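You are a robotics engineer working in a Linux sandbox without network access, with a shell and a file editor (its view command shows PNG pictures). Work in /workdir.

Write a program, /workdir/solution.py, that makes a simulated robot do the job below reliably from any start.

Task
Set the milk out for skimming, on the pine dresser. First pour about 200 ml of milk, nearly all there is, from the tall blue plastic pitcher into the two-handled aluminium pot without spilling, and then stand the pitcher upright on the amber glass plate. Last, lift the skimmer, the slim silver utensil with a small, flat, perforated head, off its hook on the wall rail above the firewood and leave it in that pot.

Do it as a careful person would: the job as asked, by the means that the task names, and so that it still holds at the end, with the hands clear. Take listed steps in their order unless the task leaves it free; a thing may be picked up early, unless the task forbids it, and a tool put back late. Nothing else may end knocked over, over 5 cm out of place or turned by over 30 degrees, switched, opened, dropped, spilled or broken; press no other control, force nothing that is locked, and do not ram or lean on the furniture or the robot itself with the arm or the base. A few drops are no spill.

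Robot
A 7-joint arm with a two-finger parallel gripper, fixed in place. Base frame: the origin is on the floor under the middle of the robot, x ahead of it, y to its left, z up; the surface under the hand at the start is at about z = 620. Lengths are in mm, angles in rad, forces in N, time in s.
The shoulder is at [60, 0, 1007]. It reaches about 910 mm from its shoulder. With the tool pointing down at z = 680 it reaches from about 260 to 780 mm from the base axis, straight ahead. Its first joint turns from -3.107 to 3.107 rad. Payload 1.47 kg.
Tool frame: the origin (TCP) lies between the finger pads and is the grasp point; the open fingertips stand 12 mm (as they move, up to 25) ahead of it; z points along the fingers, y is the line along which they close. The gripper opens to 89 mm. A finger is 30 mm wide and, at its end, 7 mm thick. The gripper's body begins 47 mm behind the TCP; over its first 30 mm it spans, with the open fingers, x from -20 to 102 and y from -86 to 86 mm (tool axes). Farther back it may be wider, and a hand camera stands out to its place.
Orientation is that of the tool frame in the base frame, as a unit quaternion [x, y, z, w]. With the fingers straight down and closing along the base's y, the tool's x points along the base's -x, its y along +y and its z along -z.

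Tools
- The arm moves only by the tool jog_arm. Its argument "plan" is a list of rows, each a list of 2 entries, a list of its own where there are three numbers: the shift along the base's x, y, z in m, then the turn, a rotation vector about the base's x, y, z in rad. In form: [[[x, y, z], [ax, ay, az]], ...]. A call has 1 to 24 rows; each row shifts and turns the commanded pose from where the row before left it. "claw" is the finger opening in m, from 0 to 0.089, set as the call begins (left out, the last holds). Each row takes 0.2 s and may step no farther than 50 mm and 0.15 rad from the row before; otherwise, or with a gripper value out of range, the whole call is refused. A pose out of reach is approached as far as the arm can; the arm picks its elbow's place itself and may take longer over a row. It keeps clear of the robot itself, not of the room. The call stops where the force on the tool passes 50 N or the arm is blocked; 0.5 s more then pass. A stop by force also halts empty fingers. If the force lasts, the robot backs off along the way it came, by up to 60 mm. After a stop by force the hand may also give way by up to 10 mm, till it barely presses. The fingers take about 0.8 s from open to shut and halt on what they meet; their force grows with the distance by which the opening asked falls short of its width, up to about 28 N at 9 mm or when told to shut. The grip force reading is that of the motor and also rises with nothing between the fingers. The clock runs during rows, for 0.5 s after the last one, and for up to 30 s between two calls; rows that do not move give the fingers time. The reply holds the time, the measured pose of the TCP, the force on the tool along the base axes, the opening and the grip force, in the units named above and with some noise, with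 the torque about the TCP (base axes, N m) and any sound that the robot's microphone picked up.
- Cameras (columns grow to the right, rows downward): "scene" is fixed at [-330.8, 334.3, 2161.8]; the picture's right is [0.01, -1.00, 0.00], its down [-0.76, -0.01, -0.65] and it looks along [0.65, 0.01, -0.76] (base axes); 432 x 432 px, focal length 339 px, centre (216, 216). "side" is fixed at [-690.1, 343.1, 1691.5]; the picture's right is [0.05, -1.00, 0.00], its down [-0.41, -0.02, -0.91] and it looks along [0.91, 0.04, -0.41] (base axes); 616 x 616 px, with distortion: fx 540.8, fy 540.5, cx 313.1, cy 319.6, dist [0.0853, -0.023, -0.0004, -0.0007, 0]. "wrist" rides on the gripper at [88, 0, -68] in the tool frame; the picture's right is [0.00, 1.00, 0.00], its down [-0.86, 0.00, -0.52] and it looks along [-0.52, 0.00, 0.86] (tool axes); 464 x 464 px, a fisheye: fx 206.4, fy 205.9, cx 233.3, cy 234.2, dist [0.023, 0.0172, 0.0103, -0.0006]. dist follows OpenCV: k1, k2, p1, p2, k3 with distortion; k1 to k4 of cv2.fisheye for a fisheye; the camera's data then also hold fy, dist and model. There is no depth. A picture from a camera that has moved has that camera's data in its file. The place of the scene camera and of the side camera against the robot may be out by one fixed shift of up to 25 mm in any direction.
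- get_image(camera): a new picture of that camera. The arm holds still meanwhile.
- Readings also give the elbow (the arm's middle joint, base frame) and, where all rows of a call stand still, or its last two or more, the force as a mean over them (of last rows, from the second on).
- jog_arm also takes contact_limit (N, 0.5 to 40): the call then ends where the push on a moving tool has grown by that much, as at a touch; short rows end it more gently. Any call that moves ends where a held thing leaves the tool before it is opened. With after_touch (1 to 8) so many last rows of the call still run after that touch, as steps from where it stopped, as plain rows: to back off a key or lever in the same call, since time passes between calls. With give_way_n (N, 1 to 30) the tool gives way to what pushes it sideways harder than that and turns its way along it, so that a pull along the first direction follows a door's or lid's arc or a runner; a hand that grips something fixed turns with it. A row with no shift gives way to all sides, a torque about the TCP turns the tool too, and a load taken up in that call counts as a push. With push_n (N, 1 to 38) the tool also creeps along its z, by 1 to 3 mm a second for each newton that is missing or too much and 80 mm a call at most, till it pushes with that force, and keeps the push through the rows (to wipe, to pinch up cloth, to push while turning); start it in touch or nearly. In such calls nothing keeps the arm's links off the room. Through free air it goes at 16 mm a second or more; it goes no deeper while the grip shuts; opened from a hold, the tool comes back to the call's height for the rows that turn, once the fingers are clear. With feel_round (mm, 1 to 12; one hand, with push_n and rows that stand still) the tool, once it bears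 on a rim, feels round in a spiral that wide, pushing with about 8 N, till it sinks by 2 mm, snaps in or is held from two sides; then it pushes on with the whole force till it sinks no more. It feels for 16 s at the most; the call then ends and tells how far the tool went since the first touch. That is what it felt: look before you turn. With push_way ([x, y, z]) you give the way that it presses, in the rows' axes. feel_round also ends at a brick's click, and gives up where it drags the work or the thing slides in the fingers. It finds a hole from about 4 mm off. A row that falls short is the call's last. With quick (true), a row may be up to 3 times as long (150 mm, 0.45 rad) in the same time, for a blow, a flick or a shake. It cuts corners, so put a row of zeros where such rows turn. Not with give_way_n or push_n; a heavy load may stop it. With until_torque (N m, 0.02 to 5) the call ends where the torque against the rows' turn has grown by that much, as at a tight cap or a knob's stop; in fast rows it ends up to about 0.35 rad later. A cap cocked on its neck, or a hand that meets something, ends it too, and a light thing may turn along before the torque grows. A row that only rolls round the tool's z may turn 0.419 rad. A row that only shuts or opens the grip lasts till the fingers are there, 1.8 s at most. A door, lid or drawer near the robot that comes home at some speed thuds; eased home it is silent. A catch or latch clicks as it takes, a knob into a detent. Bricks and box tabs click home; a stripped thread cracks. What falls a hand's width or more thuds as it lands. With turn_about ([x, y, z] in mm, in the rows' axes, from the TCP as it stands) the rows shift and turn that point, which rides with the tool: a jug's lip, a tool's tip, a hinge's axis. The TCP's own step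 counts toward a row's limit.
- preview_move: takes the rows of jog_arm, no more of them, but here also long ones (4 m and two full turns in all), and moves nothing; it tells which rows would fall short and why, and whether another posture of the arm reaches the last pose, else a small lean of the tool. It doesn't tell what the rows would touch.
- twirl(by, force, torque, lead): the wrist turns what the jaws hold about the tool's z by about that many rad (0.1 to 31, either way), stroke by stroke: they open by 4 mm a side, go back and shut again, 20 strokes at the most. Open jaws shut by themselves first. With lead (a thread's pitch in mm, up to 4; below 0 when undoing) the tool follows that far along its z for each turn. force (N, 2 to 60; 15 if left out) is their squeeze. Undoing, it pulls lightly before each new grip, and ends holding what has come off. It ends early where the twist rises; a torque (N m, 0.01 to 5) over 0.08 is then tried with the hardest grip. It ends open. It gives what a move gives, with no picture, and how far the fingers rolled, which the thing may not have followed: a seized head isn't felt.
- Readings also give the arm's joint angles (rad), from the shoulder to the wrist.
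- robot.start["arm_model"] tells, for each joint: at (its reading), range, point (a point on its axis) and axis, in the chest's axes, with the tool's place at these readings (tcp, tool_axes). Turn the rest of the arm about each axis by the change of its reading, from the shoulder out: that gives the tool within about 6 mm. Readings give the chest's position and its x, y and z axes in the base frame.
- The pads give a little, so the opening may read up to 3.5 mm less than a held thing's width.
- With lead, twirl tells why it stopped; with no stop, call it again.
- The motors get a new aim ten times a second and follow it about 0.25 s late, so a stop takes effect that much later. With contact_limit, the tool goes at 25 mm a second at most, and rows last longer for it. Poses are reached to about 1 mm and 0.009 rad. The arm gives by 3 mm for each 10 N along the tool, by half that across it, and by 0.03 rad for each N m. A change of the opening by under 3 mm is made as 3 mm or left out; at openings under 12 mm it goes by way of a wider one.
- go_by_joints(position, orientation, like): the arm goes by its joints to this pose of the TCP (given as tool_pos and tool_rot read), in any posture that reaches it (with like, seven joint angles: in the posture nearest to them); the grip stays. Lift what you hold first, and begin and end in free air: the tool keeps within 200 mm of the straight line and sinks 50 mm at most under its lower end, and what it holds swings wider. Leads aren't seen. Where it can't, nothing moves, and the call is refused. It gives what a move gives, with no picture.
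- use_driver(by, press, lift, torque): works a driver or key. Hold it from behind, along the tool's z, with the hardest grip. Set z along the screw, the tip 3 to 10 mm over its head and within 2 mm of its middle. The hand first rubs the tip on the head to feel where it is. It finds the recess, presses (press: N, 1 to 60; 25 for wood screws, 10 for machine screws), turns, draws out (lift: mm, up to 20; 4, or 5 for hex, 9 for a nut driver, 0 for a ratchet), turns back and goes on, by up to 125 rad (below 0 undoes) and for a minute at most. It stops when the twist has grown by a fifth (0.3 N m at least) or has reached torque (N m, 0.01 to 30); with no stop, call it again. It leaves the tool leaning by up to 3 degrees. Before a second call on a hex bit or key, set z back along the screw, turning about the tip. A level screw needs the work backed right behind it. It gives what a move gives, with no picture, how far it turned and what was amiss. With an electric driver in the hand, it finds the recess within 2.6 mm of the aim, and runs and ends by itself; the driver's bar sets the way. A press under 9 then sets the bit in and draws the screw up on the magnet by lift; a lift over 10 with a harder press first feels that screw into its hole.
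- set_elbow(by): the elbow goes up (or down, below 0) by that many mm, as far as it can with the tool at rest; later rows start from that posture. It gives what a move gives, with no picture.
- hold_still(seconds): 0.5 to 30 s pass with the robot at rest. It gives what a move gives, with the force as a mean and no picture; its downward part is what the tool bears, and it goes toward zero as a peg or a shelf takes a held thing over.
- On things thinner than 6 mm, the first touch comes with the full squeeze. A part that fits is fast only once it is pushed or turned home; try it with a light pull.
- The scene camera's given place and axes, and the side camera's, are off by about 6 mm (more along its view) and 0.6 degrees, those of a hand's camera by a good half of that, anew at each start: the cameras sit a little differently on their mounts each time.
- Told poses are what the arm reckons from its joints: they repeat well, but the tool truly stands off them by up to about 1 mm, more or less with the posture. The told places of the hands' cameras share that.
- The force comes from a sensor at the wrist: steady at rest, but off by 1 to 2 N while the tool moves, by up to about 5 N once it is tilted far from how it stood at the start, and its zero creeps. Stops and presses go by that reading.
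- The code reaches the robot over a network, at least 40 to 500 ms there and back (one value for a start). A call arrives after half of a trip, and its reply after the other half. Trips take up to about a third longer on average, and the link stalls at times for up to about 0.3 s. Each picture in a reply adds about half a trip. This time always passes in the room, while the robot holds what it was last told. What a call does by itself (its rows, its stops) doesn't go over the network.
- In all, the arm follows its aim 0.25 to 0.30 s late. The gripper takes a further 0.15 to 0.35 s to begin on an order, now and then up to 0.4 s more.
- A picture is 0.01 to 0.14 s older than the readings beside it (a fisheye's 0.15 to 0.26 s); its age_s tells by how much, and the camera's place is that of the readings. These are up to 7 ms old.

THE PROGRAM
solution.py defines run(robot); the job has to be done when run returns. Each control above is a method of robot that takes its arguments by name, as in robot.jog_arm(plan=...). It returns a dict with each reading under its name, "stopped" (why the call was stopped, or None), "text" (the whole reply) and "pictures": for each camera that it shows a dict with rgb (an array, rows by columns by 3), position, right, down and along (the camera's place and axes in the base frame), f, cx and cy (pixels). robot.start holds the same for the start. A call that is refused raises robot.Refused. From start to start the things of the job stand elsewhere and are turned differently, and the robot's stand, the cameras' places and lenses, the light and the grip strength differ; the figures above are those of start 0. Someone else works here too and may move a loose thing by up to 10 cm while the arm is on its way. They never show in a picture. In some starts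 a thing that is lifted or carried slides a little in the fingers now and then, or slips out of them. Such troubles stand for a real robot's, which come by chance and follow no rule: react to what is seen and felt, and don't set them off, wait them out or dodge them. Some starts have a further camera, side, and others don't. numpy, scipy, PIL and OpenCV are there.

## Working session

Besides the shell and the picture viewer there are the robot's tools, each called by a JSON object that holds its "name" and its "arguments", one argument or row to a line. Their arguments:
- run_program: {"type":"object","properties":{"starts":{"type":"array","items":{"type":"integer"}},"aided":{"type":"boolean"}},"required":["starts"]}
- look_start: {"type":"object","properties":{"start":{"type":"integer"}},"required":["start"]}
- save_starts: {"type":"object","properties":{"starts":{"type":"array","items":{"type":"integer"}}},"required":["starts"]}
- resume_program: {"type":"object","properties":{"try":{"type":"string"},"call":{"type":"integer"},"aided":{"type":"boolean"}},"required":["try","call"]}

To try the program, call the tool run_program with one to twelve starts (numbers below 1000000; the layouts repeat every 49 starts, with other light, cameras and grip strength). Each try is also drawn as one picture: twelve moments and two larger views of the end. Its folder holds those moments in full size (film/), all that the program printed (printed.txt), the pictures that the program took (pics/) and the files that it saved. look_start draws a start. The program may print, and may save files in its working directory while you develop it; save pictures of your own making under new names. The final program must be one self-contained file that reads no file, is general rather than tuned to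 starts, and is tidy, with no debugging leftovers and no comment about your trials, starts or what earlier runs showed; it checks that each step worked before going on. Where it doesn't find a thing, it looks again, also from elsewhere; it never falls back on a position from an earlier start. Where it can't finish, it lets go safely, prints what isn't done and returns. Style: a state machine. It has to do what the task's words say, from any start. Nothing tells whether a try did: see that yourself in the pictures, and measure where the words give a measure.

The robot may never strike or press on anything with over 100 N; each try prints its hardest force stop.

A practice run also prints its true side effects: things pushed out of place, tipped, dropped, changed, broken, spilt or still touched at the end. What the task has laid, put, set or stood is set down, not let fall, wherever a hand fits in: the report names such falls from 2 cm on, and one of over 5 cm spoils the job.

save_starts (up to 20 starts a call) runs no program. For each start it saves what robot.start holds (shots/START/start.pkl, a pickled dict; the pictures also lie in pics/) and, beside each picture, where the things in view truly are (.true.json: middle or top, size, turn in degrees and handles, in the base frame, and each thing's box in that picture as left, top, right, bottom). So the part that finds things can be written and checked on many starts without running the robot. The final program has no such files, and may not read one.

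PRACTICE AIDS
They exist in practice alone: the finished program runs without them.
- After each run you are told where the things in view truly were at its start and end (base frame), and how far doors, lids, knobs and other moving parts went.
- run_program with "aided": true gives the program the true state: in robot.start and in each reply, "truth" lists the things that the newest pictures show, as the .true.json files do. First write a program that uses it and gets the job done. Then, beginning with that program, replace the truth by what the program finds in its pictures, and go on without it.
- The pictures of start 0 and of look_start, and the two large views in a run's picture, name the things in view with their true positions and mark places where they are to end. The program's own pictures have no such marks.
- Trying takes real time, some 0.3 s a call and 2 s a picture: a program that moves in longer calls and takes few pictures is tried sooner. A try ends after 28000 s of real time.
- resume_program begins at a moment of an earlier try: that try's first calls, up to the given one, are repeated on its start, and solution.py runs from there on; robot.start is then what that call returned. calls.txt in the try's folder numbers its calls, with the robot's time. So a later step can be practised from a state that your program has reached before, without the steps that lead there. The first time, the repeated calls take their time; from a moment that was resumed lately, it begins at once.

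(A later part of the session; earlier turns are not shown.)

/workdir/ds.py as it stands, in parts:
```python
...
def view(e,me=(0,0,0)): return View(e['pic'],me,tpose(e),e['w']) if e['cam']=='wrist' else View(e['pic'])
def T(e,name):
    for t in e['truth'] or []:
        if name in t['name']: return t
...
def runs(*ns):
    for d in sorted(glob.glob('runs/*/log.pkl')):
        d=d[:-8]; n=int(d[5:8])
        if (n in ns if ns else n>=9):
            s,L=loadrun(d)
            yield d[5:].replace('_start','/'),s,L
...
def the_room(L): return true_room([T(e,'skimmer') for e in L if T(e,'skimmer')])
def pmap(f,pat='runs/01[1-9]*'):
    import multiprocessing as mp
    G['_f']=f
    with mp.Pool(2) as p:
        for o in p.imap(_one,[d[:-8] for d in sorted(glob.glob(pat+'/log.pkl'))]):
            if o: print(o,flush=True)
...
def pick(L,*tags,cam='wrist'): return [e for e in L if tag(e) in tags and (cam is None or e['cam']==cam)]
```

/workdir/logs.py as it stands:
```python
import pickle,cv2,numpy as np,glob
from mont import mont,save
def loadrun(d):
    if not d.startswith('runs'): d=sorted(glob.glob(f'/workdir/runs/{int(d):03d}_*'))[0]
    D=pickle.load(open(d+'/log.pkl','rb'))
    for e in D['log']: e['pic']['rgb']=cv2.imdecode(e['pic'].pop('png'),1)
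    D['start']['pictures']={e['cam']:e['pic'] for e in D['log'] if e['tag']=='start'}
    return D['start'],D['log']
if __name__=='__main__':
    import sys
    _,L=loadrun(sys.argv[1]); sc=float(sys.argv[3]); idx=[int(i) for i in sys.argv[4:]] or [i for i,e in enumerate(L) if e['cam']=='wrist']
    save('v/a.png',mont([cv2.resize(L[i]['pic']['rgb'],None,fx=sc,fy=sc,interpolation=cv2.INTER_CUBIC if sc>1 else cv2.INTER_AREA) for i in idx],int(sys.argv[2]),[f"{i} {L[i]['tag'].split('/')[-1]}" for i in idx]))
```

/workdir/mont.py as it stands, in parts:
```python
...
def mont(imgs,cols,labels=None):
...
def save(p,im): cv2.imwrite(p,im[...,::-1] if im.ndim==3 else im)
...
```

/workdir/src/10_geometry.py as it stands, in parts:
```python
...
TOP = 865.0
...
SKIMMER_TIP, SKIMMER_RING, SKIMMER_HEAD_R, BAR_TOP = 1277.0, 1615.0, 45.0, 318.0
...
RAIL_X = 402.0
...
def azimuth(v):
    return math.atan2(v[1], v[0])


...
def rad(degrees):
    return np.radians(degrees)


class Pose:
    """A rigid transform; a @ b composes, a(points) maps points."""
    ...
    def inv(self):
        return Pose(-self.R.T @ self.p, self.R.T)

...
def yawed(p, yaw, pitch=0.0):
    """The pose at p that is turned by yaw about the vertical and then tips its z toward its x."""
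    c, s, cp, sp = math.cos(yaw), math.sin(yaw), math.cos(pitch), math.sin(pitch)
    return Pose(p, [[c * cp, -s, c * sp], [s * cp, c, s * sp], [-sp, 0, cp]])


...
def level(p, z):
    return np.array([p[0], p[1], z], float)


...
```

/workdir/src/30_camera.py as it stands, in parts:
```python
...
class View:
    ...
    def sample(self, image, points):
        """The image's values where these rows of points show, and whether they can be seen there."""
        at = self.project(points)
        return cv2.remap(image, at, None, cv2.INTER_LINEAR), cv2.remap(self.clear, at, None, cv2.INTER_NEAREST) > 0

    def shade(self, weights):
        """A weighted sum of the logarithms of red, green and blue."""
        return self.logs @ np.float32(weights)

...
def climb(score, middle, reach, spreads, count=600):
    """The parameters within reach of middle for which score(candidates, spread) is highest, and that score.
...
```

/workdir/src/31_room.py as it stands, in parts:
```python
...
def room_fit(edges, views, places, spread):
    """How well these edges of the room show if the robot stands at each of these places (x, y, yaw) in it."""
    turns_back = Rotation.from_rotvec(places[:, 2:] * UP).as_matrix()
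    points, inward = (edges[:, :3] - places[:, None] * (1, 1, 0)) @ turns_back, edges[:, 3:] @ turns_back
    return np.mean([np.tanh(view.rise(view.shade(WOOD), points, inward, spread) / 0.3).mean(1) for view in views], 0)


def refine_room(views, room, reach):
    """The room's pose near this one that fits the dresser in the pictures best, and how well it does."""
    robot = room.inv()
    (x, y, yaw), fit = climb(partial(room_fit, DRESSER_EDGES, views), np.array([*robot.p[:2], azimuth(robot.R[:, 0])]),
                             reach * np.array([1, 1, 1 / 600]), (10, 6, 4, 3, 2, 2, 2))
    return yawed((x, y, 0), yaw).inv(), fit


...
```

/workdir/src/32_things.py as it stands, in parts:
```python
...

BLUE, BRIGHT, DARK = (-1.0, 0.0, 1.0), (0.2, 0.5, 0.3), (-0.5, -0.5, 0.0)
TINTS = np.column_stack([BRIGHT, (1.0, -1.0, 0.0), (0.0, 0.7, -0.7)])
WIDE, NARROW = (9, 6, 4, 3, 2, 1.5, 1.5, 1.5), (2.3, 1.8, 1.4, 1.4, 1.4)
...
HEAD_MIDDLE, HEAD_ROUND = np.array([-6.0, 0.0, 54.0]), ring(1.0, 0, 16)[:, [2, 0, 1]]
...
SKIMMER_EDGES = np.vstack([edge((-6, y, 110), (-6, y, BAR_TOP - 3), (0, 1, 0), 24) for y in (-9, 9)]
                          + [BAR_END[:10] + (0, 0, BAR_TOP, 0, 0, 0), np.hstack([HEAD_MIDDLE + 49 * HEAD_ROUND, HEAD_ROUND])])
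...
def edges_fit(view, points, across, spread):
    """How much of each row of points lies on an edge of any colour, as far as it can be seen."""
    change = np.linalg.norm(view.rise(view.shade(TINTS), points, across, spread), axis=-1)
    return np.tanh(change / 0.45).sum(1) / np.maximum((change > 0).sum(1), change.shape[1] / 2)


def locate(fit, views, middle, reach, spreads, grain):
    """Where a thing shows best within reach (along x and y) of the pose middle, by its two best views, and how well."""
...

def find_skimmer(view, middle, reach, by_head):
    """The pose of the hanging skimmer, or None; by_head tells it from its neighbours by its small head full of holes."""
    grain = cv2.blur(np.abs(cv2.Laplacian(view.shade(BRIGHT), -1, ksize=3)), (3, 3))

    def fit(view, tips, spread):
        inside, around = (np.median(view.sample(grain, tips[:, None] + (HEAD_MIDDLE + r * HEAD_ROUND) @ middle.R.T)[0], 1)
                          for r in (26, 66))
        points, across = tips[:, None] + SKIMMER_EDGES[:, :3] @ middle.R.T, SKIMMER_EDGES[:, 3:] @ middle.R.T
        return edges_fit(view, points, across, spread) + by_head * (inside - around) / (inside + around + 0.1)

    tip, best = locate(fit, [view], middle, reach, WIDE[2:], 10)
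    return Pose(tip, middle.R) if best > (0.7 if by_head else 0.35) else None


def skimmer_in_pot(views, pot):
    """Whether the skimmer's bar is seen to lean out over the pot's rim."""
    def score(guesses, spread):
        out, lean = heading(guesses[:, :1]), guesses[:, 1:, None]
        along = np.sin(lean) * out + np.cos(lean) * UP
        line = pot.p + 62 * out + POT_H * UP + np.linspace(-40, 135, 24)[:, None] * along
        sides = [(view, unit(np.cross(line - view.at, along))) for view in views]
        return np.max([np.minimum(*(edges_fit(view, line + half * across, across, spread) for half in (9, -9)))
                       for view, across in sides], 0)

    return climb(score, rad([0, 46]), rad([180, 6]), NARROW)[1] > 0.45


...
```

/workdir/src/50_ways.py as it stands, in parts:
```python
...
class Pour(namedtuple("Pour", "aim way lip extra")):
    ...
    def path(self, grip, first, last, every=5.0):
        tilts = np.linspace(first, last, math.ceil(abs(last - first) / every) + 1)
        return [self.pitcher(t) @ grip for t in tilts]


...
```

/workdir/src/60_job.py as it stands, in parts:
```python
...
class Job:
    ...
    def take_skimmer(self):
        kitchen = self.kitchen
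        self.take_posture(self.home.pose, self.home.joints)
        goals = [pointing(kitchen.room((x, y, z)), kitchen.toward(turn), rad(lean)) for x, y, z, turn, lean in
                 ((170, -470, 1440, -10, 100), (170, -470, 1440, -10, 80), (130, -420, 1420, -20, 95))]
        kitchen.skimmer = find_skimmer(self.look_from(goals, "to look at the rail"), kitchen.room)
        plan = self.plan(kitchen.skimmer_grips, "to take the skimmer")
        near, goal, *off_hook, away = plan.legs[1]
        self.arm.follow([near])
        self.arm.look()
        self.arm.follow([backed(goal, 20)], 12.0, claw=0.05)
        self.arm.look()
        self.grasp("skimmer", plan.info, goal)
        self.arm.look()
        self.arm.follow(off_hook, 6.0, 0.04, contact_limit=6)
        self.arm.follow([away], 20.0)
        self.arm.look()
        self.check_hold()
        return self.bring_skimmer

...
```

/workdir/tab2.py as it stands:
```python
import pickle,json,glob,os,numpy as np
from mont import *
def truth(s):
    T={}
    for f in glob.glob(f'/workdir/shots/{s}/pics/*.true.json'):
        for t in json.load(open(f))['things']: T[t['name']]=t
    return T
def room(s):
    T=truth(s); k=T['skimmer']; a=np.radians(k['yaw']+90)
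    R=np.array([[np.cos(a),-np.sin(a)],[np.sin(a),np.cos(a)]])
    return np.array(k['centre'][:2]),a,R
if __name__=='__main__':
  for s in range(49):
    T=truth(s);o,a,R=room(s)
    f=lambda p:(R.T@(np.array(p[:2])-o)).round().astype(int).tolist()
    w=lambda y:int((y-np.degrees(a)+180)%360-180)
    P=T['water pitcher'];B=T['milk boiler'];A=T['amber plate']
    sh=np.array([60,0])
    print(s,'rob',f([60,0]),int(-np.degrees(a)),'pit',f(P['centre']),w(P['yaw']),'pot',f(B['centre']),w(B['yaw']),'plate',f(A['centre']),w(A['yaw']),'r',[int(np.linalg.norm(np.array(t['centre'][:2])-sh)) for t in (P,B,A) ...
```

```bash
cd /workdir && cat ds.py dbg_tail.py mock.py
```

```text
"""dataset helpers for the vision work"""
import glob,sys,os,time,pickle
G=globals()
for f in ['src/10_geometry.py','src/20_planner.py']+sorted(glob.glob('src/3*.py')): exec(compile(open(f).read(),f,'exec'),G)
import tab2
from scipy.optimize import least_squares
from mont import mont,save,load
from logs import loadrun
np.set_printoptions(precision=1,suppress=True,linewidth=170)
def tpose(e): return Pose(e['tool_pos'],Rotation.from_quat(e['tool_rot']).as_matrix())
def view(e,me=(0,0,0)): return View(e['pic'],me,tpose(e),e['w']) if e['cam']=='wrist' else View(e['pic'])
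def T(e,name):
    for t in e['truth'] or []:
        if name in t['name']: return t
def true_room(things):
    k=[t for t in things if t['name']=='skimmer'][0]; return yawed((*k['centre'][:2],0),rad(k['yaw']+90))@Pose((-402,520,0))
def true_pitcher(t): h=rad(t['yaw']); return yawed(level(t['centre'],t['centre'][2]-70)-17*heading(h),h)
def runs(*ns):
    for d in sorted(glob.glob('runs/*/log.pkl')):
        d=d[:-8]; n=int(d[5:8])
        if (n in ns if ns else n>=9):
            s,L=loadrun(d)
            yield d[5:].replace('_start','/'),s,L
def tag(e): return e['tag'].split('/')[-1]
def start_views(s):
    tool=tpose(s); return [View(p,(0,0,0),tool,s['gripper_width']) if c=='wrist' else View(p) for c,p in s['pictures'].items()]
def draw(im,v,pts,c=(0,255,0),sc=1):
    for u in v.project(np.reshape(pts,(-1,3))): cv2.circle(im,tuple(((u+.5)*sc-.5).round().astype(int).tolist()),1 if sc>1 else 0,c,-1)
def mount(name,L):
    f='v/mount.pkl'; C=pickle.load(open(f,'rb')) if os.path.exists(f) else {}
    if name not in C:
        C[name]=find_mount_error([(e['pic'],tpose(e),e['w']) for e in L if e['cam']=='wrist' and e['w']>87][:3]); pickle.dump(C,open(f,'wb'))
    return C[name]
def rect(v,c,z,half,step=1.5,R=np.eye(3)):
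    u=np.arange(half,-half,-step); P=level(c,z)+u[:,None,None]*R[:,0]+u[None,:,None]*R[:,1]; uv=v.project(P).astype(np.float32)
    im=cv2.remap(np.clip(np.sqrt((np.exp(v.logs)-12).clip(0)/255)*330-50,0,255).astype(np.uint8),uv[...,0],uv[...,1],cv2.INTER_CUBIC); im[cv2.remap(v.clear,uv[...,0],uv[...,1],cv2.INTER_NEAREST)==0]//=3
    return im
def slid(grip,x): return grip@yawed((x[0],0,x[1]),0,rad(x[2]))
def holds(L):
    """(i, kind, grip at grasp, true slide x) for each picture of the held pitcher"""
    grip=None; out=[]
    for i,e in enumerate(L):
        if e['cam']!='wrist': continue
        t=T(e,'pitcher')
        if tag(e)=='pitcher_in_place':
            tool=tpose(e); P=true_pitcher(t); kind='rim' if 'rim' in e['tag'] else 'handle'
            goal=tool.shifted(-70*UP) if kind=='rim' else Pose(tool((0,0,65)),tool.R)
            grip=P.inv()@goal; x=np.zeros(6)
        elif grip and e['w']<15 and t:
            def pose(x): return tpose(e)@(grip@Pose((x[0],x[3],x[1]),Rotation.from_rotvec(rad(np.array([x[4],x[2],x[5]]))).as_matrix())).inv()
            def res(x):
                P=pose(x); zs=P(np.vstack([ring(50,0,36),ring(50,140,36),HANDLE_LINE+(5,0,0)]))[:,2]
                return np.r_[P((17,0,70))-t['centre'],1.5*(np.degrees(np.arccos(P.R[2,2]))-t['tilt']),.3*np.degrees(wrap(azimuth(P.R[:,0])-rad(t['yaw']))),x[:3]*.02,x[3:]*.25]
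            x=min((least_squares(res,x0) for x0 in (x,x+[0,0,8,0,0,0],x-[0,0,8,0,0,0])),key=lambda f:f.cost).x
            out.append((i,kind,grip,x.copy(),pose(x)))
        elif e['w']>30: grip=None
    return out
def the_room(L): return true_room([T(e,'skimmer') for e in L if T(e,'skimmer')])
def pmap(f,pat='runs/01[1-9]*'):
    import multiprocessing as mp
    G['_f']=f
    with mp.Pool(2) as p:
        for o in p.imap(_one,[d[:-8] for d in sorted(glob.glob(pat+'/log.pkl'))]):
            if o: print(o,flush=True)
def _one(d):
    s,L=loadrun(d); n=d[5:].replace('_start','/')
    for e in L: e['run']=n
    me=find_mount_error([(e['pic'],tpose(e),e['w']) for e in L if e['cam']=='wrist' and e['w']>87][:2])
    o=G['_f'](n,L,me); return o and f"{n:7} {o}"
def pick(L,*tags,cam='wrist'): return [e for e in L if tag(e) in tags and (cam is None or e['cam']==cam)]


# ---- practice only: logs every call and picture
import pickle, sys, time, traceback
_run = run
class _Proxy:
    def __init__(s, robot):
        s._r = robot; s.Refused = robot.Refused; s.start = robot.start; s.log = []; s.trace = []; s.last = robot.start; s.n = 0
        s.seen = {}
        s._pics(robot.start, 'start')
    def _pics(s, rep, tag):
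        if 'note' in globals(): note(rep)
        for cam, pic in (rep.get('pictures') or {}).items():
            pic = dict(pic); pic['png'] = cv2.imencode('.png', pic.pop('rgb'))[1]
            s.log.append(dict(tag=tag, cam=cam, pic=pic, call=s.n, truth=rep.get('truth'), tool_pos=s.last['tool_pos'], tool_rot=s.last['tool_rot'],
                              w=s.last['gripper_width'], q=s.last['joint angles']))
        for t in rep.get('truth') or []:
            if t['name'] not in ('water pitcher', 'milk boiler', 'amber plate', 'skimmer'): continue
            o = s.seen.get(t['name']); s.seen[t['name']] = t
            if not o or np.abs(np.subtract(o['centre'], t['centre'])).max() > 1.5:
                s.trace.append(f"      truth {t['name']} {t['centre']} yaw {t.get('yaw')} tilt {t.get('tilt')} z {t.get('foot_top_z')}")
    def __getattr__(s, name):
        f = getattr(s._r, name)
        def call(**k):
            tags = [fr.name for fr in traceback.extract_stack()[:-1] if fr.name not in ('run', '<module>', 'shot', 'wait', 'look_from', 'fixed_views', '<listcomp>', 'jog', 'attempt', 'look', '_run', '_run_code', '_run_module_as_main', 'follow')]
            tag = '/'.join(tags[-2:])
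            rep = f(**k); s.n += 1
            if 'tool_pos' in rep: s.last = rep
            opt = {a: b for a, b in k.items() if a != 'plan'}
            s.trace.append(f"{s.n} t{rep.get('t', 0):.0f} {tag} {name[:3]}{len(k.get('plan', []))} {opt or ''} p{np.round(s.last['tool_pos'])} w{s.last['gripper_width']} g{s.last['grasp_force']} F{s.last.get('mean force', s.last['wrist_force'])} T{s.last['ft_torque']} {rep.get('stopped') or ''} {rep.get('sound') or ''}"
                           + (' ' + ' | '.join(l for l in rep['text'].split('\n') if any(x in l for x in ('sound', 'heard', 'short', 'left', 'slip', 'slid'))) if 'text' in rep else ''))
            s._pics(rep, tag)
            return rep
        return call
def run(robot):
    P = _Proxy(robot); t0 = time.process_time()
    try:
        _run(P)
    except Exception:
        print(' < '.join(f'{f.name}:{f.lineno}' for f in traceback.extract_tb(sys.exc_info()[2])[:2:-1]), repr(sys.exc_info()[1]))
    finally:
        print(f'calls {P.n} pics {len(P.log)} cpu {time.process_time() - t0:.0f} t {P.last["t"]}')
        pickle.dump(dict(log=P.log, start={k: v for k, v in robot.start.items() if k != 'pictures'}), open('log.pkl', 'wb'))
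        open('trace.txt', 'w').write('\n'.join(P.trace) + '\n')
"""Kinematic stand-in for the robot: checks the planning on the saved layouts."""
import sys,time,io,contextlib,glob
G=globals()
for f in sorted(glob.glob('src/[123]*.py'))+['aided_vision.py']+sorted(glob.glob('src/[456]*.py')): exec(compile(open(f).read(),f,'exec'),G)
import tab2
from mont import load
np.set_printoptions(precision=2,suppress=True,linewidth=170)
class View:
    def __init__(s,*a): pass
find_mount_error=lambda s:np.zeros(3)
held_pitcher=lambda v,g:g
held_skimmer=lambda v,g:g
class Mock:
    class Refused(Exception): pass
    def __init__(s,n):
        s.start=load(n); s.start['truth']=list(tab2.truth(n).values()); s.m=ArmModel(s.start); s.q=np.array(s.m.at)[None]; s.w=89; s.calls=0; s.pics=0; s.F=0
        TRUTH.clear(); note(s.start)
    def rep(s,**k):
        p,R,_,_=s.m.forward(s.q); s.calls+=1
        return {'tool_pos':p[0],'tool_rot':Rotation.from_matrix(R[0]).as_quat(),'joint angles':s.q[0],'gripper_width':s.w,'stopped':None,'wrist_force':[0,0,s.F],**k}
    def jog_arm(s,plan,claw=None,**k):
        if claw is not None: s.w=claw*1000 or 10
        p,R,_,_=s.m.forward(s.q)
        for d,w in plan:
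            assert np.linalg.norm(d)<=.05 and np.linalg.norm(w)<=.15
            for _ in range(3):
                p=p+np.array(d)*1000/3; R=Rotation.from_rotvec(np.array(w)/3).as_matrix()@R
                for _ in range(2): s.q,off=s.m.step_toward(s.q,p,R)
        return s.rep()
    def go_by_joints(s,like,**k): s.out.append(f'[J{np.abs(s.q-like).max():.1f}]'); s.q=np.array([like]); return s.rep()
    def hold_still(s,seconds):
        if seconds>1: s.F+=2
        return s.rep()
    def get_image(s,camera): s.pics+=1; return {'pictures':{camera:None}}
class J(Job):
    def __init__(s,r): Job.__init__(s,r); s.out=r.out=[]
    def plan(s,ways,what):
        try: c=Job.plan(s,ways,what)
        except Trouble as e: s.out.append('FAIL '+str(e)); raise
        if 'look' not in what or c.cost>3: s.out.append(f'{what.split()[-1][:4]} {c.cost:.0f}'+(f' L{np.degrees(np.arccos(c.info.R[2,2])):.0f}' if what=='to the pot' else ''))
        return c
    def release(s,away):
        if s.holding=='pitcher':
            p=s.arm.pose@s.grip.inv(); TRUTH['water pitcher']=dict(centre=p((17,0,70)),yaw=np.degrees(azimuth(p.R[:,0])),foot_top_z=[TOP,0])
        Job.release(s,away)
    def recover(s): return None
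if __name__=='__main__':
  for n in [int(x) for x in sys.argv[1:]] or range(49):
    t0=time.time(); r=Mock(n); j=J(r); o=io.StringIO()
    with contextlib.redirect_stdout(o): j.run()
    print(n,' '.join(j.out),f'{time.time()-t0:.0f}s',r.pics,o.getvalue()[-120:] if j.to_do else '',flush=True)
```

```bash
cd /workdir
cat > t1.py <<'E'
from ds import *
def f(n,L,me):
    room=the_room(L); rb=room.inv(); tru=np.array([*rb.p[:2],azimuth(rb.R[:,0])])
    fixed=[view(e) for e in L[:3] if e['cam']=='scene']
    wr=[view(e,me) for e in L if e['cam']=='wrist'][:2]
    t0=time.time()
    (x,y,yaw),fit=climb(partial(room_fit, ROOM_EDGES, fixed+wr), np.array([-320.0, 0.0, 0.0]),np.array([240.0, 620.0, rad(120)]), (22, 18, 14, 10, 8, 6), 3000)
    r2,f2=refine_room(wr[-1:], yawed((x,y,0),yaw).inv(),70.)
    rb2=r2.inv()
    return f"true {tru[:2]} {np.degrees(tru[2]):.0f} found {np.array([x,y])-tru[:2]} {np.degrees(yaw-tru[2]):.1f} fit {fit:.2f} truefit {[round(float(room_fit(ROOM_EDGES,[v],tru[None],6)[0]),2) for v in fixed+wr]} ref {rb2.p[:2]-tru[:2]} {f2:.2f} {time.time()-t0:.0f}s"
pmap(f)
E
OMP_NUM_THREADS=1 python t1.py
```

```text
011/0   true [-273.3  -39.9] -45 found [12.3 -0.9] -0.0 fit 0.31 truefit [0.39, 0.19, 0.25] ref [ 4.5 17.4] 0.44 1s
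011/3   true [-274. -190.] 0 found [13.3 -2.9] -0.2 fit 0.40 truefit [0.28, 0.32, 0.35] ref [ 6.1 -7. ] 0.61 1s
011/5   true [-324. -240.] 0 found [ 4.7 31. ] -1.6 fit 0.35 truefit [0.46, 0.16, 0.29] ref [2.9 9.2] 0.67 2s
012/11  true [-274.  -90.] 0 found [-5.1 31.6] -2.3 fit 0.37 truefit [0.37, 0.35, 0.3] ref [-4.2  4.1] 0.52 1s
012/12  true [-273.3  -39.9] -45 found [-15.6  22.6] -1.0 fit 0.35 truefit [0.36, 0.18, 0.31] ref [-5.  22.4] 0.49 1s
012/17  true [-273.3  -39.9] -45 found [-22.3  42. ] -2.3 fit 0.27 truefit [0.03, 0.15, 0.26] ref [-7.6 12. ] 0.42 2s
012/27  true [-273.3  -39.9] -45 found [ 29.  547.4] 11.5 fit 0.19 truefit [0.01, 0.2, 0.27] ref [ 12.1 477.4] 0.21 1s
012/35  true [-273.3  -39.9] -45 found [-11.8  23.8] -1.3 fit 0.34 truefit [0.51, 0.18, 0.23] ref [-2.4 18.3] 0.46 2s
012/40  true [-274.  -90.] 0 found [ 6.3 35.5] -1.5 fit 0.43 truefit [0.27, 0.18, 0.35] ref [-4. 22.] 0.65 2s
012/6   true [-274. -190.] 0 found [1.7 8.3] 0.4 fit 0.40 truefit [0.47, 0.28, 0.37] ref [-4.1  4.2] 0.61 1s
012/7   true [-274. -190.] 0 found [ 10.9 -25.1] 1.8 fit 0.43 truefit [0.52, 0.31, 0.36] ref [ 5.1 -4.3] 0.61 2s
012/8   true [-274.  -90.] 0 found [ 7.  17.4] -0.9 fit 0.33 truefit [0.27, 0.11, 0.36] ref [ 1.4 -3.5] 0.60 1s
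012/9   true [-274. -140.] 0 found [12.3 12.3] -0.3 fit 0.39 truefit [0.36, 0.25, 0.4] ref [ 1.5 -1.3] 0.70 1s
```

```bash
cd /workdir && cat > t1.py <<'E'
from ds import *
ims=[]
for n,s,L in runs(11,12):
    es=[e for e in L if 'take_skimmer' in e['tag'] and e['cam']=='wrist']
    if es and n in('011/0','012/17','012/27','012/8','012/9','012/40'):
        ims.append(es[0]['pic']['rgb']); print(n,[e['tag'] for e in es][:1], the_room(L).inv()(es[0]['tool_pos']))
save(mont(ims,3),'v/a.png')
E
cat mont.py | head -30; python t1.py
```

```text
import pickle,sys,numpy as np,cv2
def mont(imgs,cols,labels=None):
    h=max(i.shape[0] for i in imgs);w=max(i.shape[1] for i in imgs)
    rows=(len(imgs)+cols-1)//cols
    M=np.zeros((rows*h,cols*w,3),np.uint8)
    for k,i in enumerate(imgs):
        i=np.ascontiguousarray(i)
        if i.ndim==2: i=np.dstack([i]*3)
        if labels: cv2.putText(i,str(labels[k]),(4,16),0,0.55,(255,255,0),2)
        M[k//cols*h:k//cols*h+i.shape[0],k%cols*w:k%cols*w+i.shape[1]]=i
    return M
def save(p,im): cv2.imwrite(p,im[...,::-1] if im.ndim==3 else im)
def load(s): return pickle.load(open(f'/workdir/shots/{s}/start.pkl','rb'))
if __name__=='__main__':
    cam=sys.argv[1]; ss=[int(x) for x in sys.argv[3:]]
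    save(f'v/m_{cam}.png',mont([load(s)['pictures'][cam]['rgb'].copy() for s in ss],int(sys.argv[2]),ss))
011/0 ['take_skimmer'] [ 171.5 -469.8 1440.5]
012/17 ['take_skimmer'] [ 170.1 -469.  1441.4]
012/27 ['take_skimmer'] [ 169.9 -468.7 1439.4]
012/40 ['take_skimmer'] [ 170.4 -470.4 1439.5]
012/8 ['take_skimmer'] [ 169.7 -470.5 1439. ]
012/9 ['take_skimmer'] [ 169.1 -471.4 1439.4]Traceback (most recent call last):
  File "/workdir/t1.py", line 7, in <module>
    save(mont(ims,3),'v/a.png')
    ~~~~^^^^^^^^^^^^^^^^^^^^^^^
  File "/workdir/mont.py", line 12, in save
    def save(p,im): cv2.imwrite(p,im[...,::-1] if im.ndim==3 else im)
                                                  ^^^^^^^
AttributeError: 'str' object has no attribute 'ndim'
```

```bash
cd /workdir && sed -i "s#save(mont(ims,3),'v/a.png')#save('v/a.png',mont(ims,3))#" t1.py && python t1.py >/dev/null
```

```text
(no output)
```

View /workdir/v/a.png

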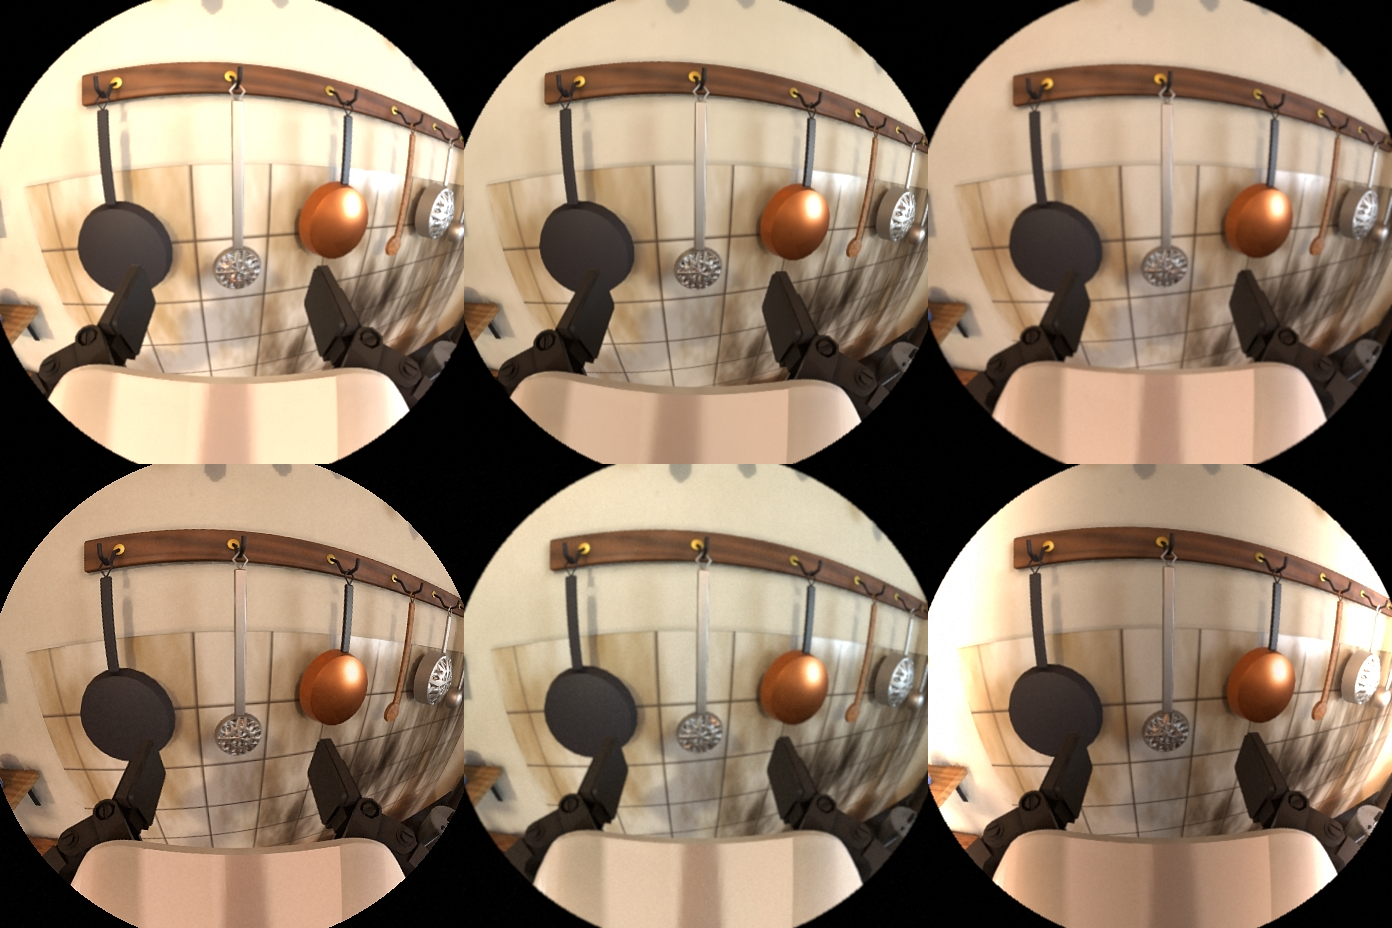

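```bash
cd /workdir && cat > t1.py <<'E'
from ds import *
def f(n,L,me):
    es=[e for e in L if 'take_skimmer' in e['tag'] and e['cam']=='wrist']
    if not es: return
    v=view(es[0],me); room=the_room(L)
    grain = cv2.blur(np.abs(cv2.Laplacian(v.shade(BRIGHT), -1, ksize=3)), (3, 3))*v.clear
    Y=np.arange(-900,-240,1.); best=None
    out=[]
    S=[]
    for X in range(382,423,4):
        tips=room(np.c_[0*Y+X,Y,0*Y+SKIMMER_TIP])
        inside, around = (np.median(v.sample(grain, tips[:, None] + (HEAD_MIDDLE + r * HEAD_ROUND) @ room.R.T)[0], 1) for r in (26, 66))
        points, across = tips[:, None] + SKIMMER_EDGES[:, :3] @ room.R.T, SKIMMER_EDGES[:, 3:] @ room.R.T
        S.append([edges_fit(v,points,across,1.5),inside,around])
    S=np.array(S); E,I,A=S[:,0],S[:,1],S[:,2]
    near=np.abs(Y+520)<8; far=np.abs(Y+520)>45
    for nm,sc in (('E',E),('I',I),('old',E+(I-A)/(I+A+.1)),('new',E+np.tanh((I-A)/1.))):
        out.append(f"{nm} {sc[:,near].max():.2f}/{sc[:,far].max():.2f}@{Y[far][sc[:,far].max(0).argmax()]:.0f}")
    return '  '.join(out)+f' A {A[:,near].mean():.2f}'
pmap(f)
E
OMP_NUM_THREADS=1 python t1.py
```

```text
011/0   E 0.34/0.61@-323  I 0.52/0.40@-474  old 0.95/0.72@-799  new 0.65/0.59@-324 A 0.12
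011/3   E 0.42/0.62@-323  I 0.82/0.65@-900  old 1.16/0.85@-770  new 0.92/0.79@-900 A 0.12
011/5   E 0.39/0.63@-321  I 0.69/0.56@-899  old 1.10/0.85@-900  new 0.84/0.76@-900 A 0.11
012/11  E 0.40/0.62@-324  I 0.67/0.49@-803  old 1.13/0.85@-769  new 0.87/0.68@-900 A 0.14
012/17  E 0.35/0.60@-328  I 0.66/0.51@-900  old 1.04/0.81@-899  new 0.76/0.62@-899 A 0.12
012/27  E 0.32/0.61@-322  I 0.40/0.27@-900  old 0.83/0.70@-720  new 0.55/0.57@-321 A 0.09
012/35  E 0.36/0.62@-322  I 0.59/0.36@-471  old 0.99/0.81@-711  new 0.74/0.60@-322 A 0.13
012/40  E 0.43/0.63@-322  I 0.79/0.53@-786  old 1.16/0.91@-897  new 0.97/0.77@-900 A 0.16
012/7   E 0.41/0.62@-322  I 0.64/0.47@-473  old 1.08/0.84@-720  new 0.80/0.61@-900 A 0.12
012/8   E 0.32/0.61@-321  I 0.39/0.29@-472  old 0.86/0.76@-706  new 0.57/0.59@-321 A 0.09
012/9   E 0.38/0.62@-327  I 0.57/0.50@-899  old 1.02/0.81@-900  new 0.76/0.65@-900 A 0.11
```

```bash
cd /workdir && cat > t1.py <<'E'
from ds import *
def f(n,L,me):
    es=[e for e in L if 'take_skimmer' in e['tag'] and e['cam']=='wrist']
    if not es: return
    v=view(es[0],me); room=the_room(L)
    grain = cv2.blur(np.abs(cv2.Laplacian(v.shade(BRIGHT), -1, ksize=3)), (3, 3))*v.clear
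    Y=np.arange(-1000,-240,1.); best=None
    out=[]
    S=[]
    disc=np.vstack([r*HEAD_ROUND for r in (18,28,38)])
    for X in range(382,423,4):
        tips=room(np.c_[0*Y+X,Y,0*Y+SKIMMER_TIP])
        inside=np.percentile(v.sample(grain, tips[:, None] + (HEAD_MIDDLE + disc) @ room.R.T)[0],25,axis=1)
        around=np.median(v.sample(grain, tips[:, None] + (HEAD_MIDDLE + 66*HEAD_ROUND) @ room.R.T)[0],1)
        points, across = tips[:, None] + SKIMMER_EDGES[:, :3] @ room.R.T, SKIMMER_EDGES[:, 3:] @ room.R.T
        S.append([edges_fit(v,points[:,:58],across[:58],1.5),edges_fit(v,points[:,58:],across[58:],1.5),inside,around])
    S=np.array(S); B,H,I,A=S.transpose(1,0,2)
    near=np.abs(Y+520)<8; far=np.abs(Y+520)>45
    hol=(I-A)/(I+A+.1)
    for nm,sc in (('B',B),('H',H),('hol',hol),('sum',(B*58+H*16)/74+hol),('prod',(B*58+H*16)/74*hol)):
        out.append(f"{nm} {sc[:,near].max():.2f}/{sc[:,far].max():.2f}@{Y[far][sc[:,far].max(0).argmax()]:.0f}")
    return '  '.join(out)
pmap(f)
E
OMP_NUM_THREADS=1 python t1.py
```

```text
011/0   B 0.38/0.67@-323  H 0.33/0.42@-959  hol 0.60/0.32@-947  sum 0.85/0.66@-948  prod 0.16/0.11@-948
011/3   B 0.42/0.70@-323  H 0.41/0.45@-948  hol 0.71/0.41@-927  sum 1.05/0.92@-917  prod 0.26/0.21@-931
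011/5   B 0.41/0.71@-322  H 0.40/0.45@-945  hol 0.69/0.41@-925  sum 1.01/0.87@-925  prod 0.24/0.19@-925
012/11  B 0.42/0.70@-324  H 0.41/0.47@-953  hol 0.69/0.39@-926  sum 1.01/0.87@-926  prod 0.23/0.19@-926
012/17  B 0.37/0.67@-328  H 0.37/0.42@-946  hol 0.64/0.41@-925  sum 0.89/0.89@-925  prod 0.18/0.20@-925
012/27  B 0.33/0.69@-322  H 0.34/0.39@-940  hol 0.53/0.21@-945  sum 0.73/0.55@-928  prod 0.13/0.06@-930
012/35  B 0.38/0.70@-322  H 0.38/0.43@-957  hol 0.63/0.21@-934  sum 0.88/0.64@-934  prod 0.18/0.09@-934
012/40  B 0.45/0.71@-322  H 0.42/0.47@-955  hol 0.67/0.36@-943  sum 1.00/0.81@-938  prod 0.24/0.16@-938
012/7   B 0.44/0.70@-322  H 0.41/0.43@-941  hol 0.62/0.28@-939  sum 0.96/0.75@-917  prod 0.22/0.13@-917
012/8   B 0.36/0.67@-321  H 0.34/0.39@-281  hol 0.50/0.17@-723  sum 0.72/0.55@-727  prod 0.12/0.06@-725
012/9   B 0.41/0.68@-325  H 0.38/0.42@-945  hol 0.60/0.36@-925  sum 0.92/0.84@-925  prod 0.20/0.17@-925
```

```bash
cd /workdir && python - <<'E'
import re
p='src/32_things.py'; s=open(p).read()
a=s.index('def find_skimmer'); b=s.index('def skimmer_in_pot')
s=s[:a]+'''def find_skimmer(view, middle, reach, by_head):
    """The pose of the hanging skimmer, or None; by_head tells it from its neighbours by its small head full of holes."""
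    grain = cv2.blur(np.abs(cv2.Laplacian(view.shade(BRIGHT), -1, ksize=3)), (3, 3)) * view.clear

    def grain_at(tips, radii, percentile):
        around_head = HEAD_MIDDLE + np.vstack([r * HEAD_ROUND for r in radii])
        return np.percentile(view.sample(grain, tips[:, None] + around_head @ middle.R.T)[0], percentile, axis=1)

    def fit(view, tips, spread):
        inside, outside = grain_at(tips, (18, 28, 38), 25), grain_at(tips, (66,), 50)
        points, across = tips[:, None] + SKIMMER_EDGES[:, :3] @ middle.R.T, SKIMMER_EDGES[:, 3:] @ middle.R.T
        return edges_fit(view, points, across, spread) + 2 * by_head * (inside - outside) / (inside + outside + 0.1)

    tip, best = locate(fit, [view], middle, reach, WIDE[2:], 10)
    FIT[:] = [best]
    return Pose(tip, middle.R) if best > (0.85 if by_head else 0.3) else None


'''+s[b:]
s=s.replace('BLUE, BRIGHT, DARK =','FIT = []\nBLUE, BRIGHT, DARK =',1)
open(p,'w').write(s)
E
cat > t1.py <<'E'
from ds import *
def f(n,L,me):
    es=[e for e in L if 'take_skimmer' in e['tag'] and e['cam']=='wrist']
    if not es: return
    room=the_room(L); o=[]
    v=view(es[0],me)
    s=find_skimmer(v,room@Pose((RAIL_X,-490,SKIMMER_TIP)),(12,270),True); o.append(f"{s and room.inv()(s.p)[:2]-(402,-520)} {FIT[0]:.2f}")
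    for y,r in((-330,130),(-680,100)):
        find_skimmer(v,room@Pose((RAIL_X,y,SKIMMER_TIP)),(12,r),True); o.append(f"f{FIT[0]:.2f}")
    for e in es[1:3]:
        s=find_skimmer(view(e,me),room@Pose((RAIL_X+5,-515,SKIMMER_TIP)),(16,16),False); o.append(f"{s and room.inv()(s.p)[:2]-(402,-520)} {FIT[0]:.2f}")
        find_skimmer(view(e,me),room@Pose((RAIL_X+5,-475,SKIMMER_TIP)),(16,16),False); o.append(f"f{FIT[0]:.2f}")
    return '  '.join(o)
pmap(f)
E
OMP_NUM_THREADS=1 python t1.py
```

```text
011/0   [ 8.5 -3.5] 1.45  f0.24  f0.44  [-5.9  3.4] 0.48  f0.33  [-2.5  2.3] 0.65  f0.32
011/3   [6.5 0.4] 1.78  f0.40  f0.47  [-1.2  2.8] 0.58  f0.25  [6.  0.9] 0.70  f0.11
011/5   [7.1 1.7] 1.74  f0.28  f0.58  [4.5 1.6] 0.59  f0.26  [2.2 1.1] 0.75  f0.27
012/11  [ 7.7 -0.2] 1.72  f0.41  f0.50  [1.1 1. ] 0.60  f0.38  [1.7 0.5] 0.71  f0.33
012/17  [12.  -1.1] 1.49  f0.32  f0.66  [-0.3 -0.1] 0.52  f0.28  [-0.2 -0.8] 0.52  f0.31
012/27  [11.5 -4.6] 1.28  f0.39  f0.67  [2.6 1.8] 0.50  f0.32  [3.7 1.1] 0.64  f0.32
012/35  [11.4 -1.6] 1.53  f0.37  f0.62  [-0.5  1.1] 0.53  f0.33  [0.4 0.1] 0.69  f0.33
012/40  [ 3.1 -1.8] 1.67  f0.60  f0.75  [2.  0.8] 0.58  f0.33  [ 1.2 -0. ] 0.74  f0.34
012/7   [8.9 1.4] 1.59  f0.36  f0.89  [-1.1  2.4] 0.56  f0.36  [1.3 1.9] 0.65  f0.26
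012/8   [12.   1.9] 1.19  f0.44  f0.52  [-2.5  4.2] 0.52  f0.30  [0.4 3.3] 0.64  f0.36
012/9   [ 8.6 -0.2] 1.51  f0.42  f0.39  [-0.9  1. ] 0.56  f0.42  [2.2 0.4] 0.69  f0.30
```

```bash
cd /workdir && python - <<'E'
p='src/32_things.py'; s=open(p).read()
s=s.replace("    FIT[:] = [best]\n","").replace("(0.85 if by_head else 0.3)","(1.0 if by_head else 0.4)")
s=s.replace("    return climb(score, rad([0, 46]), rad([180, 6]), NARROW)[1] > 0.45","    FIT[:] = climb(score, rad([0, 46]), rad([180, 6]), NARROW)\n    return FIT[1] > 0.45")
open(p,'w').write(s)
E
cat > t1.py <<'E'
from ds import *
def f(n,L,me):
    es=[e for e in L if 'bring_skimmer' in e['tag']]
    if not es: return
    last=[e for e in es if e['cam']=='wrist'][-1]; o=[]
    t=T(last,'boiler') or T(L[-1],'boiler'); pot=Pose(level(t['centre'],TOP)); k=T(L[-1],'skimmer') or T(last,'skimmer')
    skimmer_in_pot([view(last,me)],pot); o.append(f"true az {np.degrees(azimuth(np.array(k['centre'])-pot.p)):.0f} wrist {np.degrees(FIT[0])} {FIT[1]:.2f}")
    for e in L[-2:]:
        skimmer_in_pot([view(e)],pot); o.append(f"{e['cam']} {np.degrees(FIT[0])} {FIT[1]:.2f}")
    fs=[]
    for e in pick(L,'survey')[:4]:
        skimmer_in_pot([view(e,me)],pot); fs.append(FIT[1])
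    o.append(f"false {np.round(fs,2).tolist()}")
    cv2.imwrite(f"v/fin_{n.replace('/','_')}.png",last['pic']['rgb'][...,::-1])
    return '  '.join(o)
pmap(f)
E
rm -f v/fin_*; OMP_NUM_THREADS=1 python t1.py; python - <<'E'
import sys; sys.path.insert(0,'/workdir')
from mont import *; import glob
fs=sorted(glob.glob('/workdir/v/fin_*'))
save('/workdir/v/a.png',mont([cv2.resize(cv2.imread(f)[...,::-1],(340,340)) for f in fs],4,[f[-10:-4] for f in fs]))
E
```

```text
011/0   true az -59 wrist [-59.4  48.1] 0.35  scene [-53.2  52. ] 0.85  side [-174.4   51.3] 0.84  false [0.28, 0.29, 0.27, 0.37]
011/3   true az -105 wrist [-105.7   44.6] 0.46  scene [-115.7   42.2] 0.82  side [-117.9   41.1] 0.72  false [0.43, 0.31, 0.43, 0.32]
011/5   true az 101 wrist [101.3  49. ] 0.66  scene [140.1  40.8] 0.79  side [-3.2 42.5] 0.44  false [0.51, 0.28, 0.49, 0.31]
012/11  true az 87 wrist [87.8 41.4] 0.89  scene [88.5 41.6] 0.95  side [99.4 52. ] 0.57  false [0.42, 0.44, 0.39, 0.39]
012/17  true az -45 wrist [132.4  41.6] 0.33  scene [-29.4  50.5] 0.56  side [-44.6  52. ] 0.63  false [0.24, 0.38, 0.25, 0.56]
012/27  true az -42 wrist [-42.5  43.8] 0.38  scene [-21.   48.5] 0.71  side [159.3  44.4] 0.81  false [0.31, 0.42, 0.31, 0.34]
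012/35  true az -45 wrist [-45.   44.3] 0.40  scene [-39.3  52. ] 0.89  side [-38.  52.] 0.59  false [0.24, 0.41, 0.23, 0.55]
012/40  true az -91 wrist [-90.4  46.5] 0.64  scene [-96.5  40. ] 0.82  side [127.  40.] 0.59  false [0.42, 0.47, 0.44, 0.39]
012/7   true az 123 wrist [124.3  45.3] 0.65  scene [133.   42.9] 0.83  side [121.1  48.4] 0.56  false [0.41, 0.51, 0.38, 0.46]
012/8   true az -127 wrist [100.4  50.1] 0.30  scene [-127.1   51.7] 0.68  side [131.9  45.1] 0.77  false [0.52, 0.43, 0.46, 0.39]
012/9   true az 122 wrist [122.9  40. ] 0.64  scene [136.6  40. ] 0.58  side [159.2  50.8] 0.54  false [0.4, 0.42, 0.36, 0.4]
```

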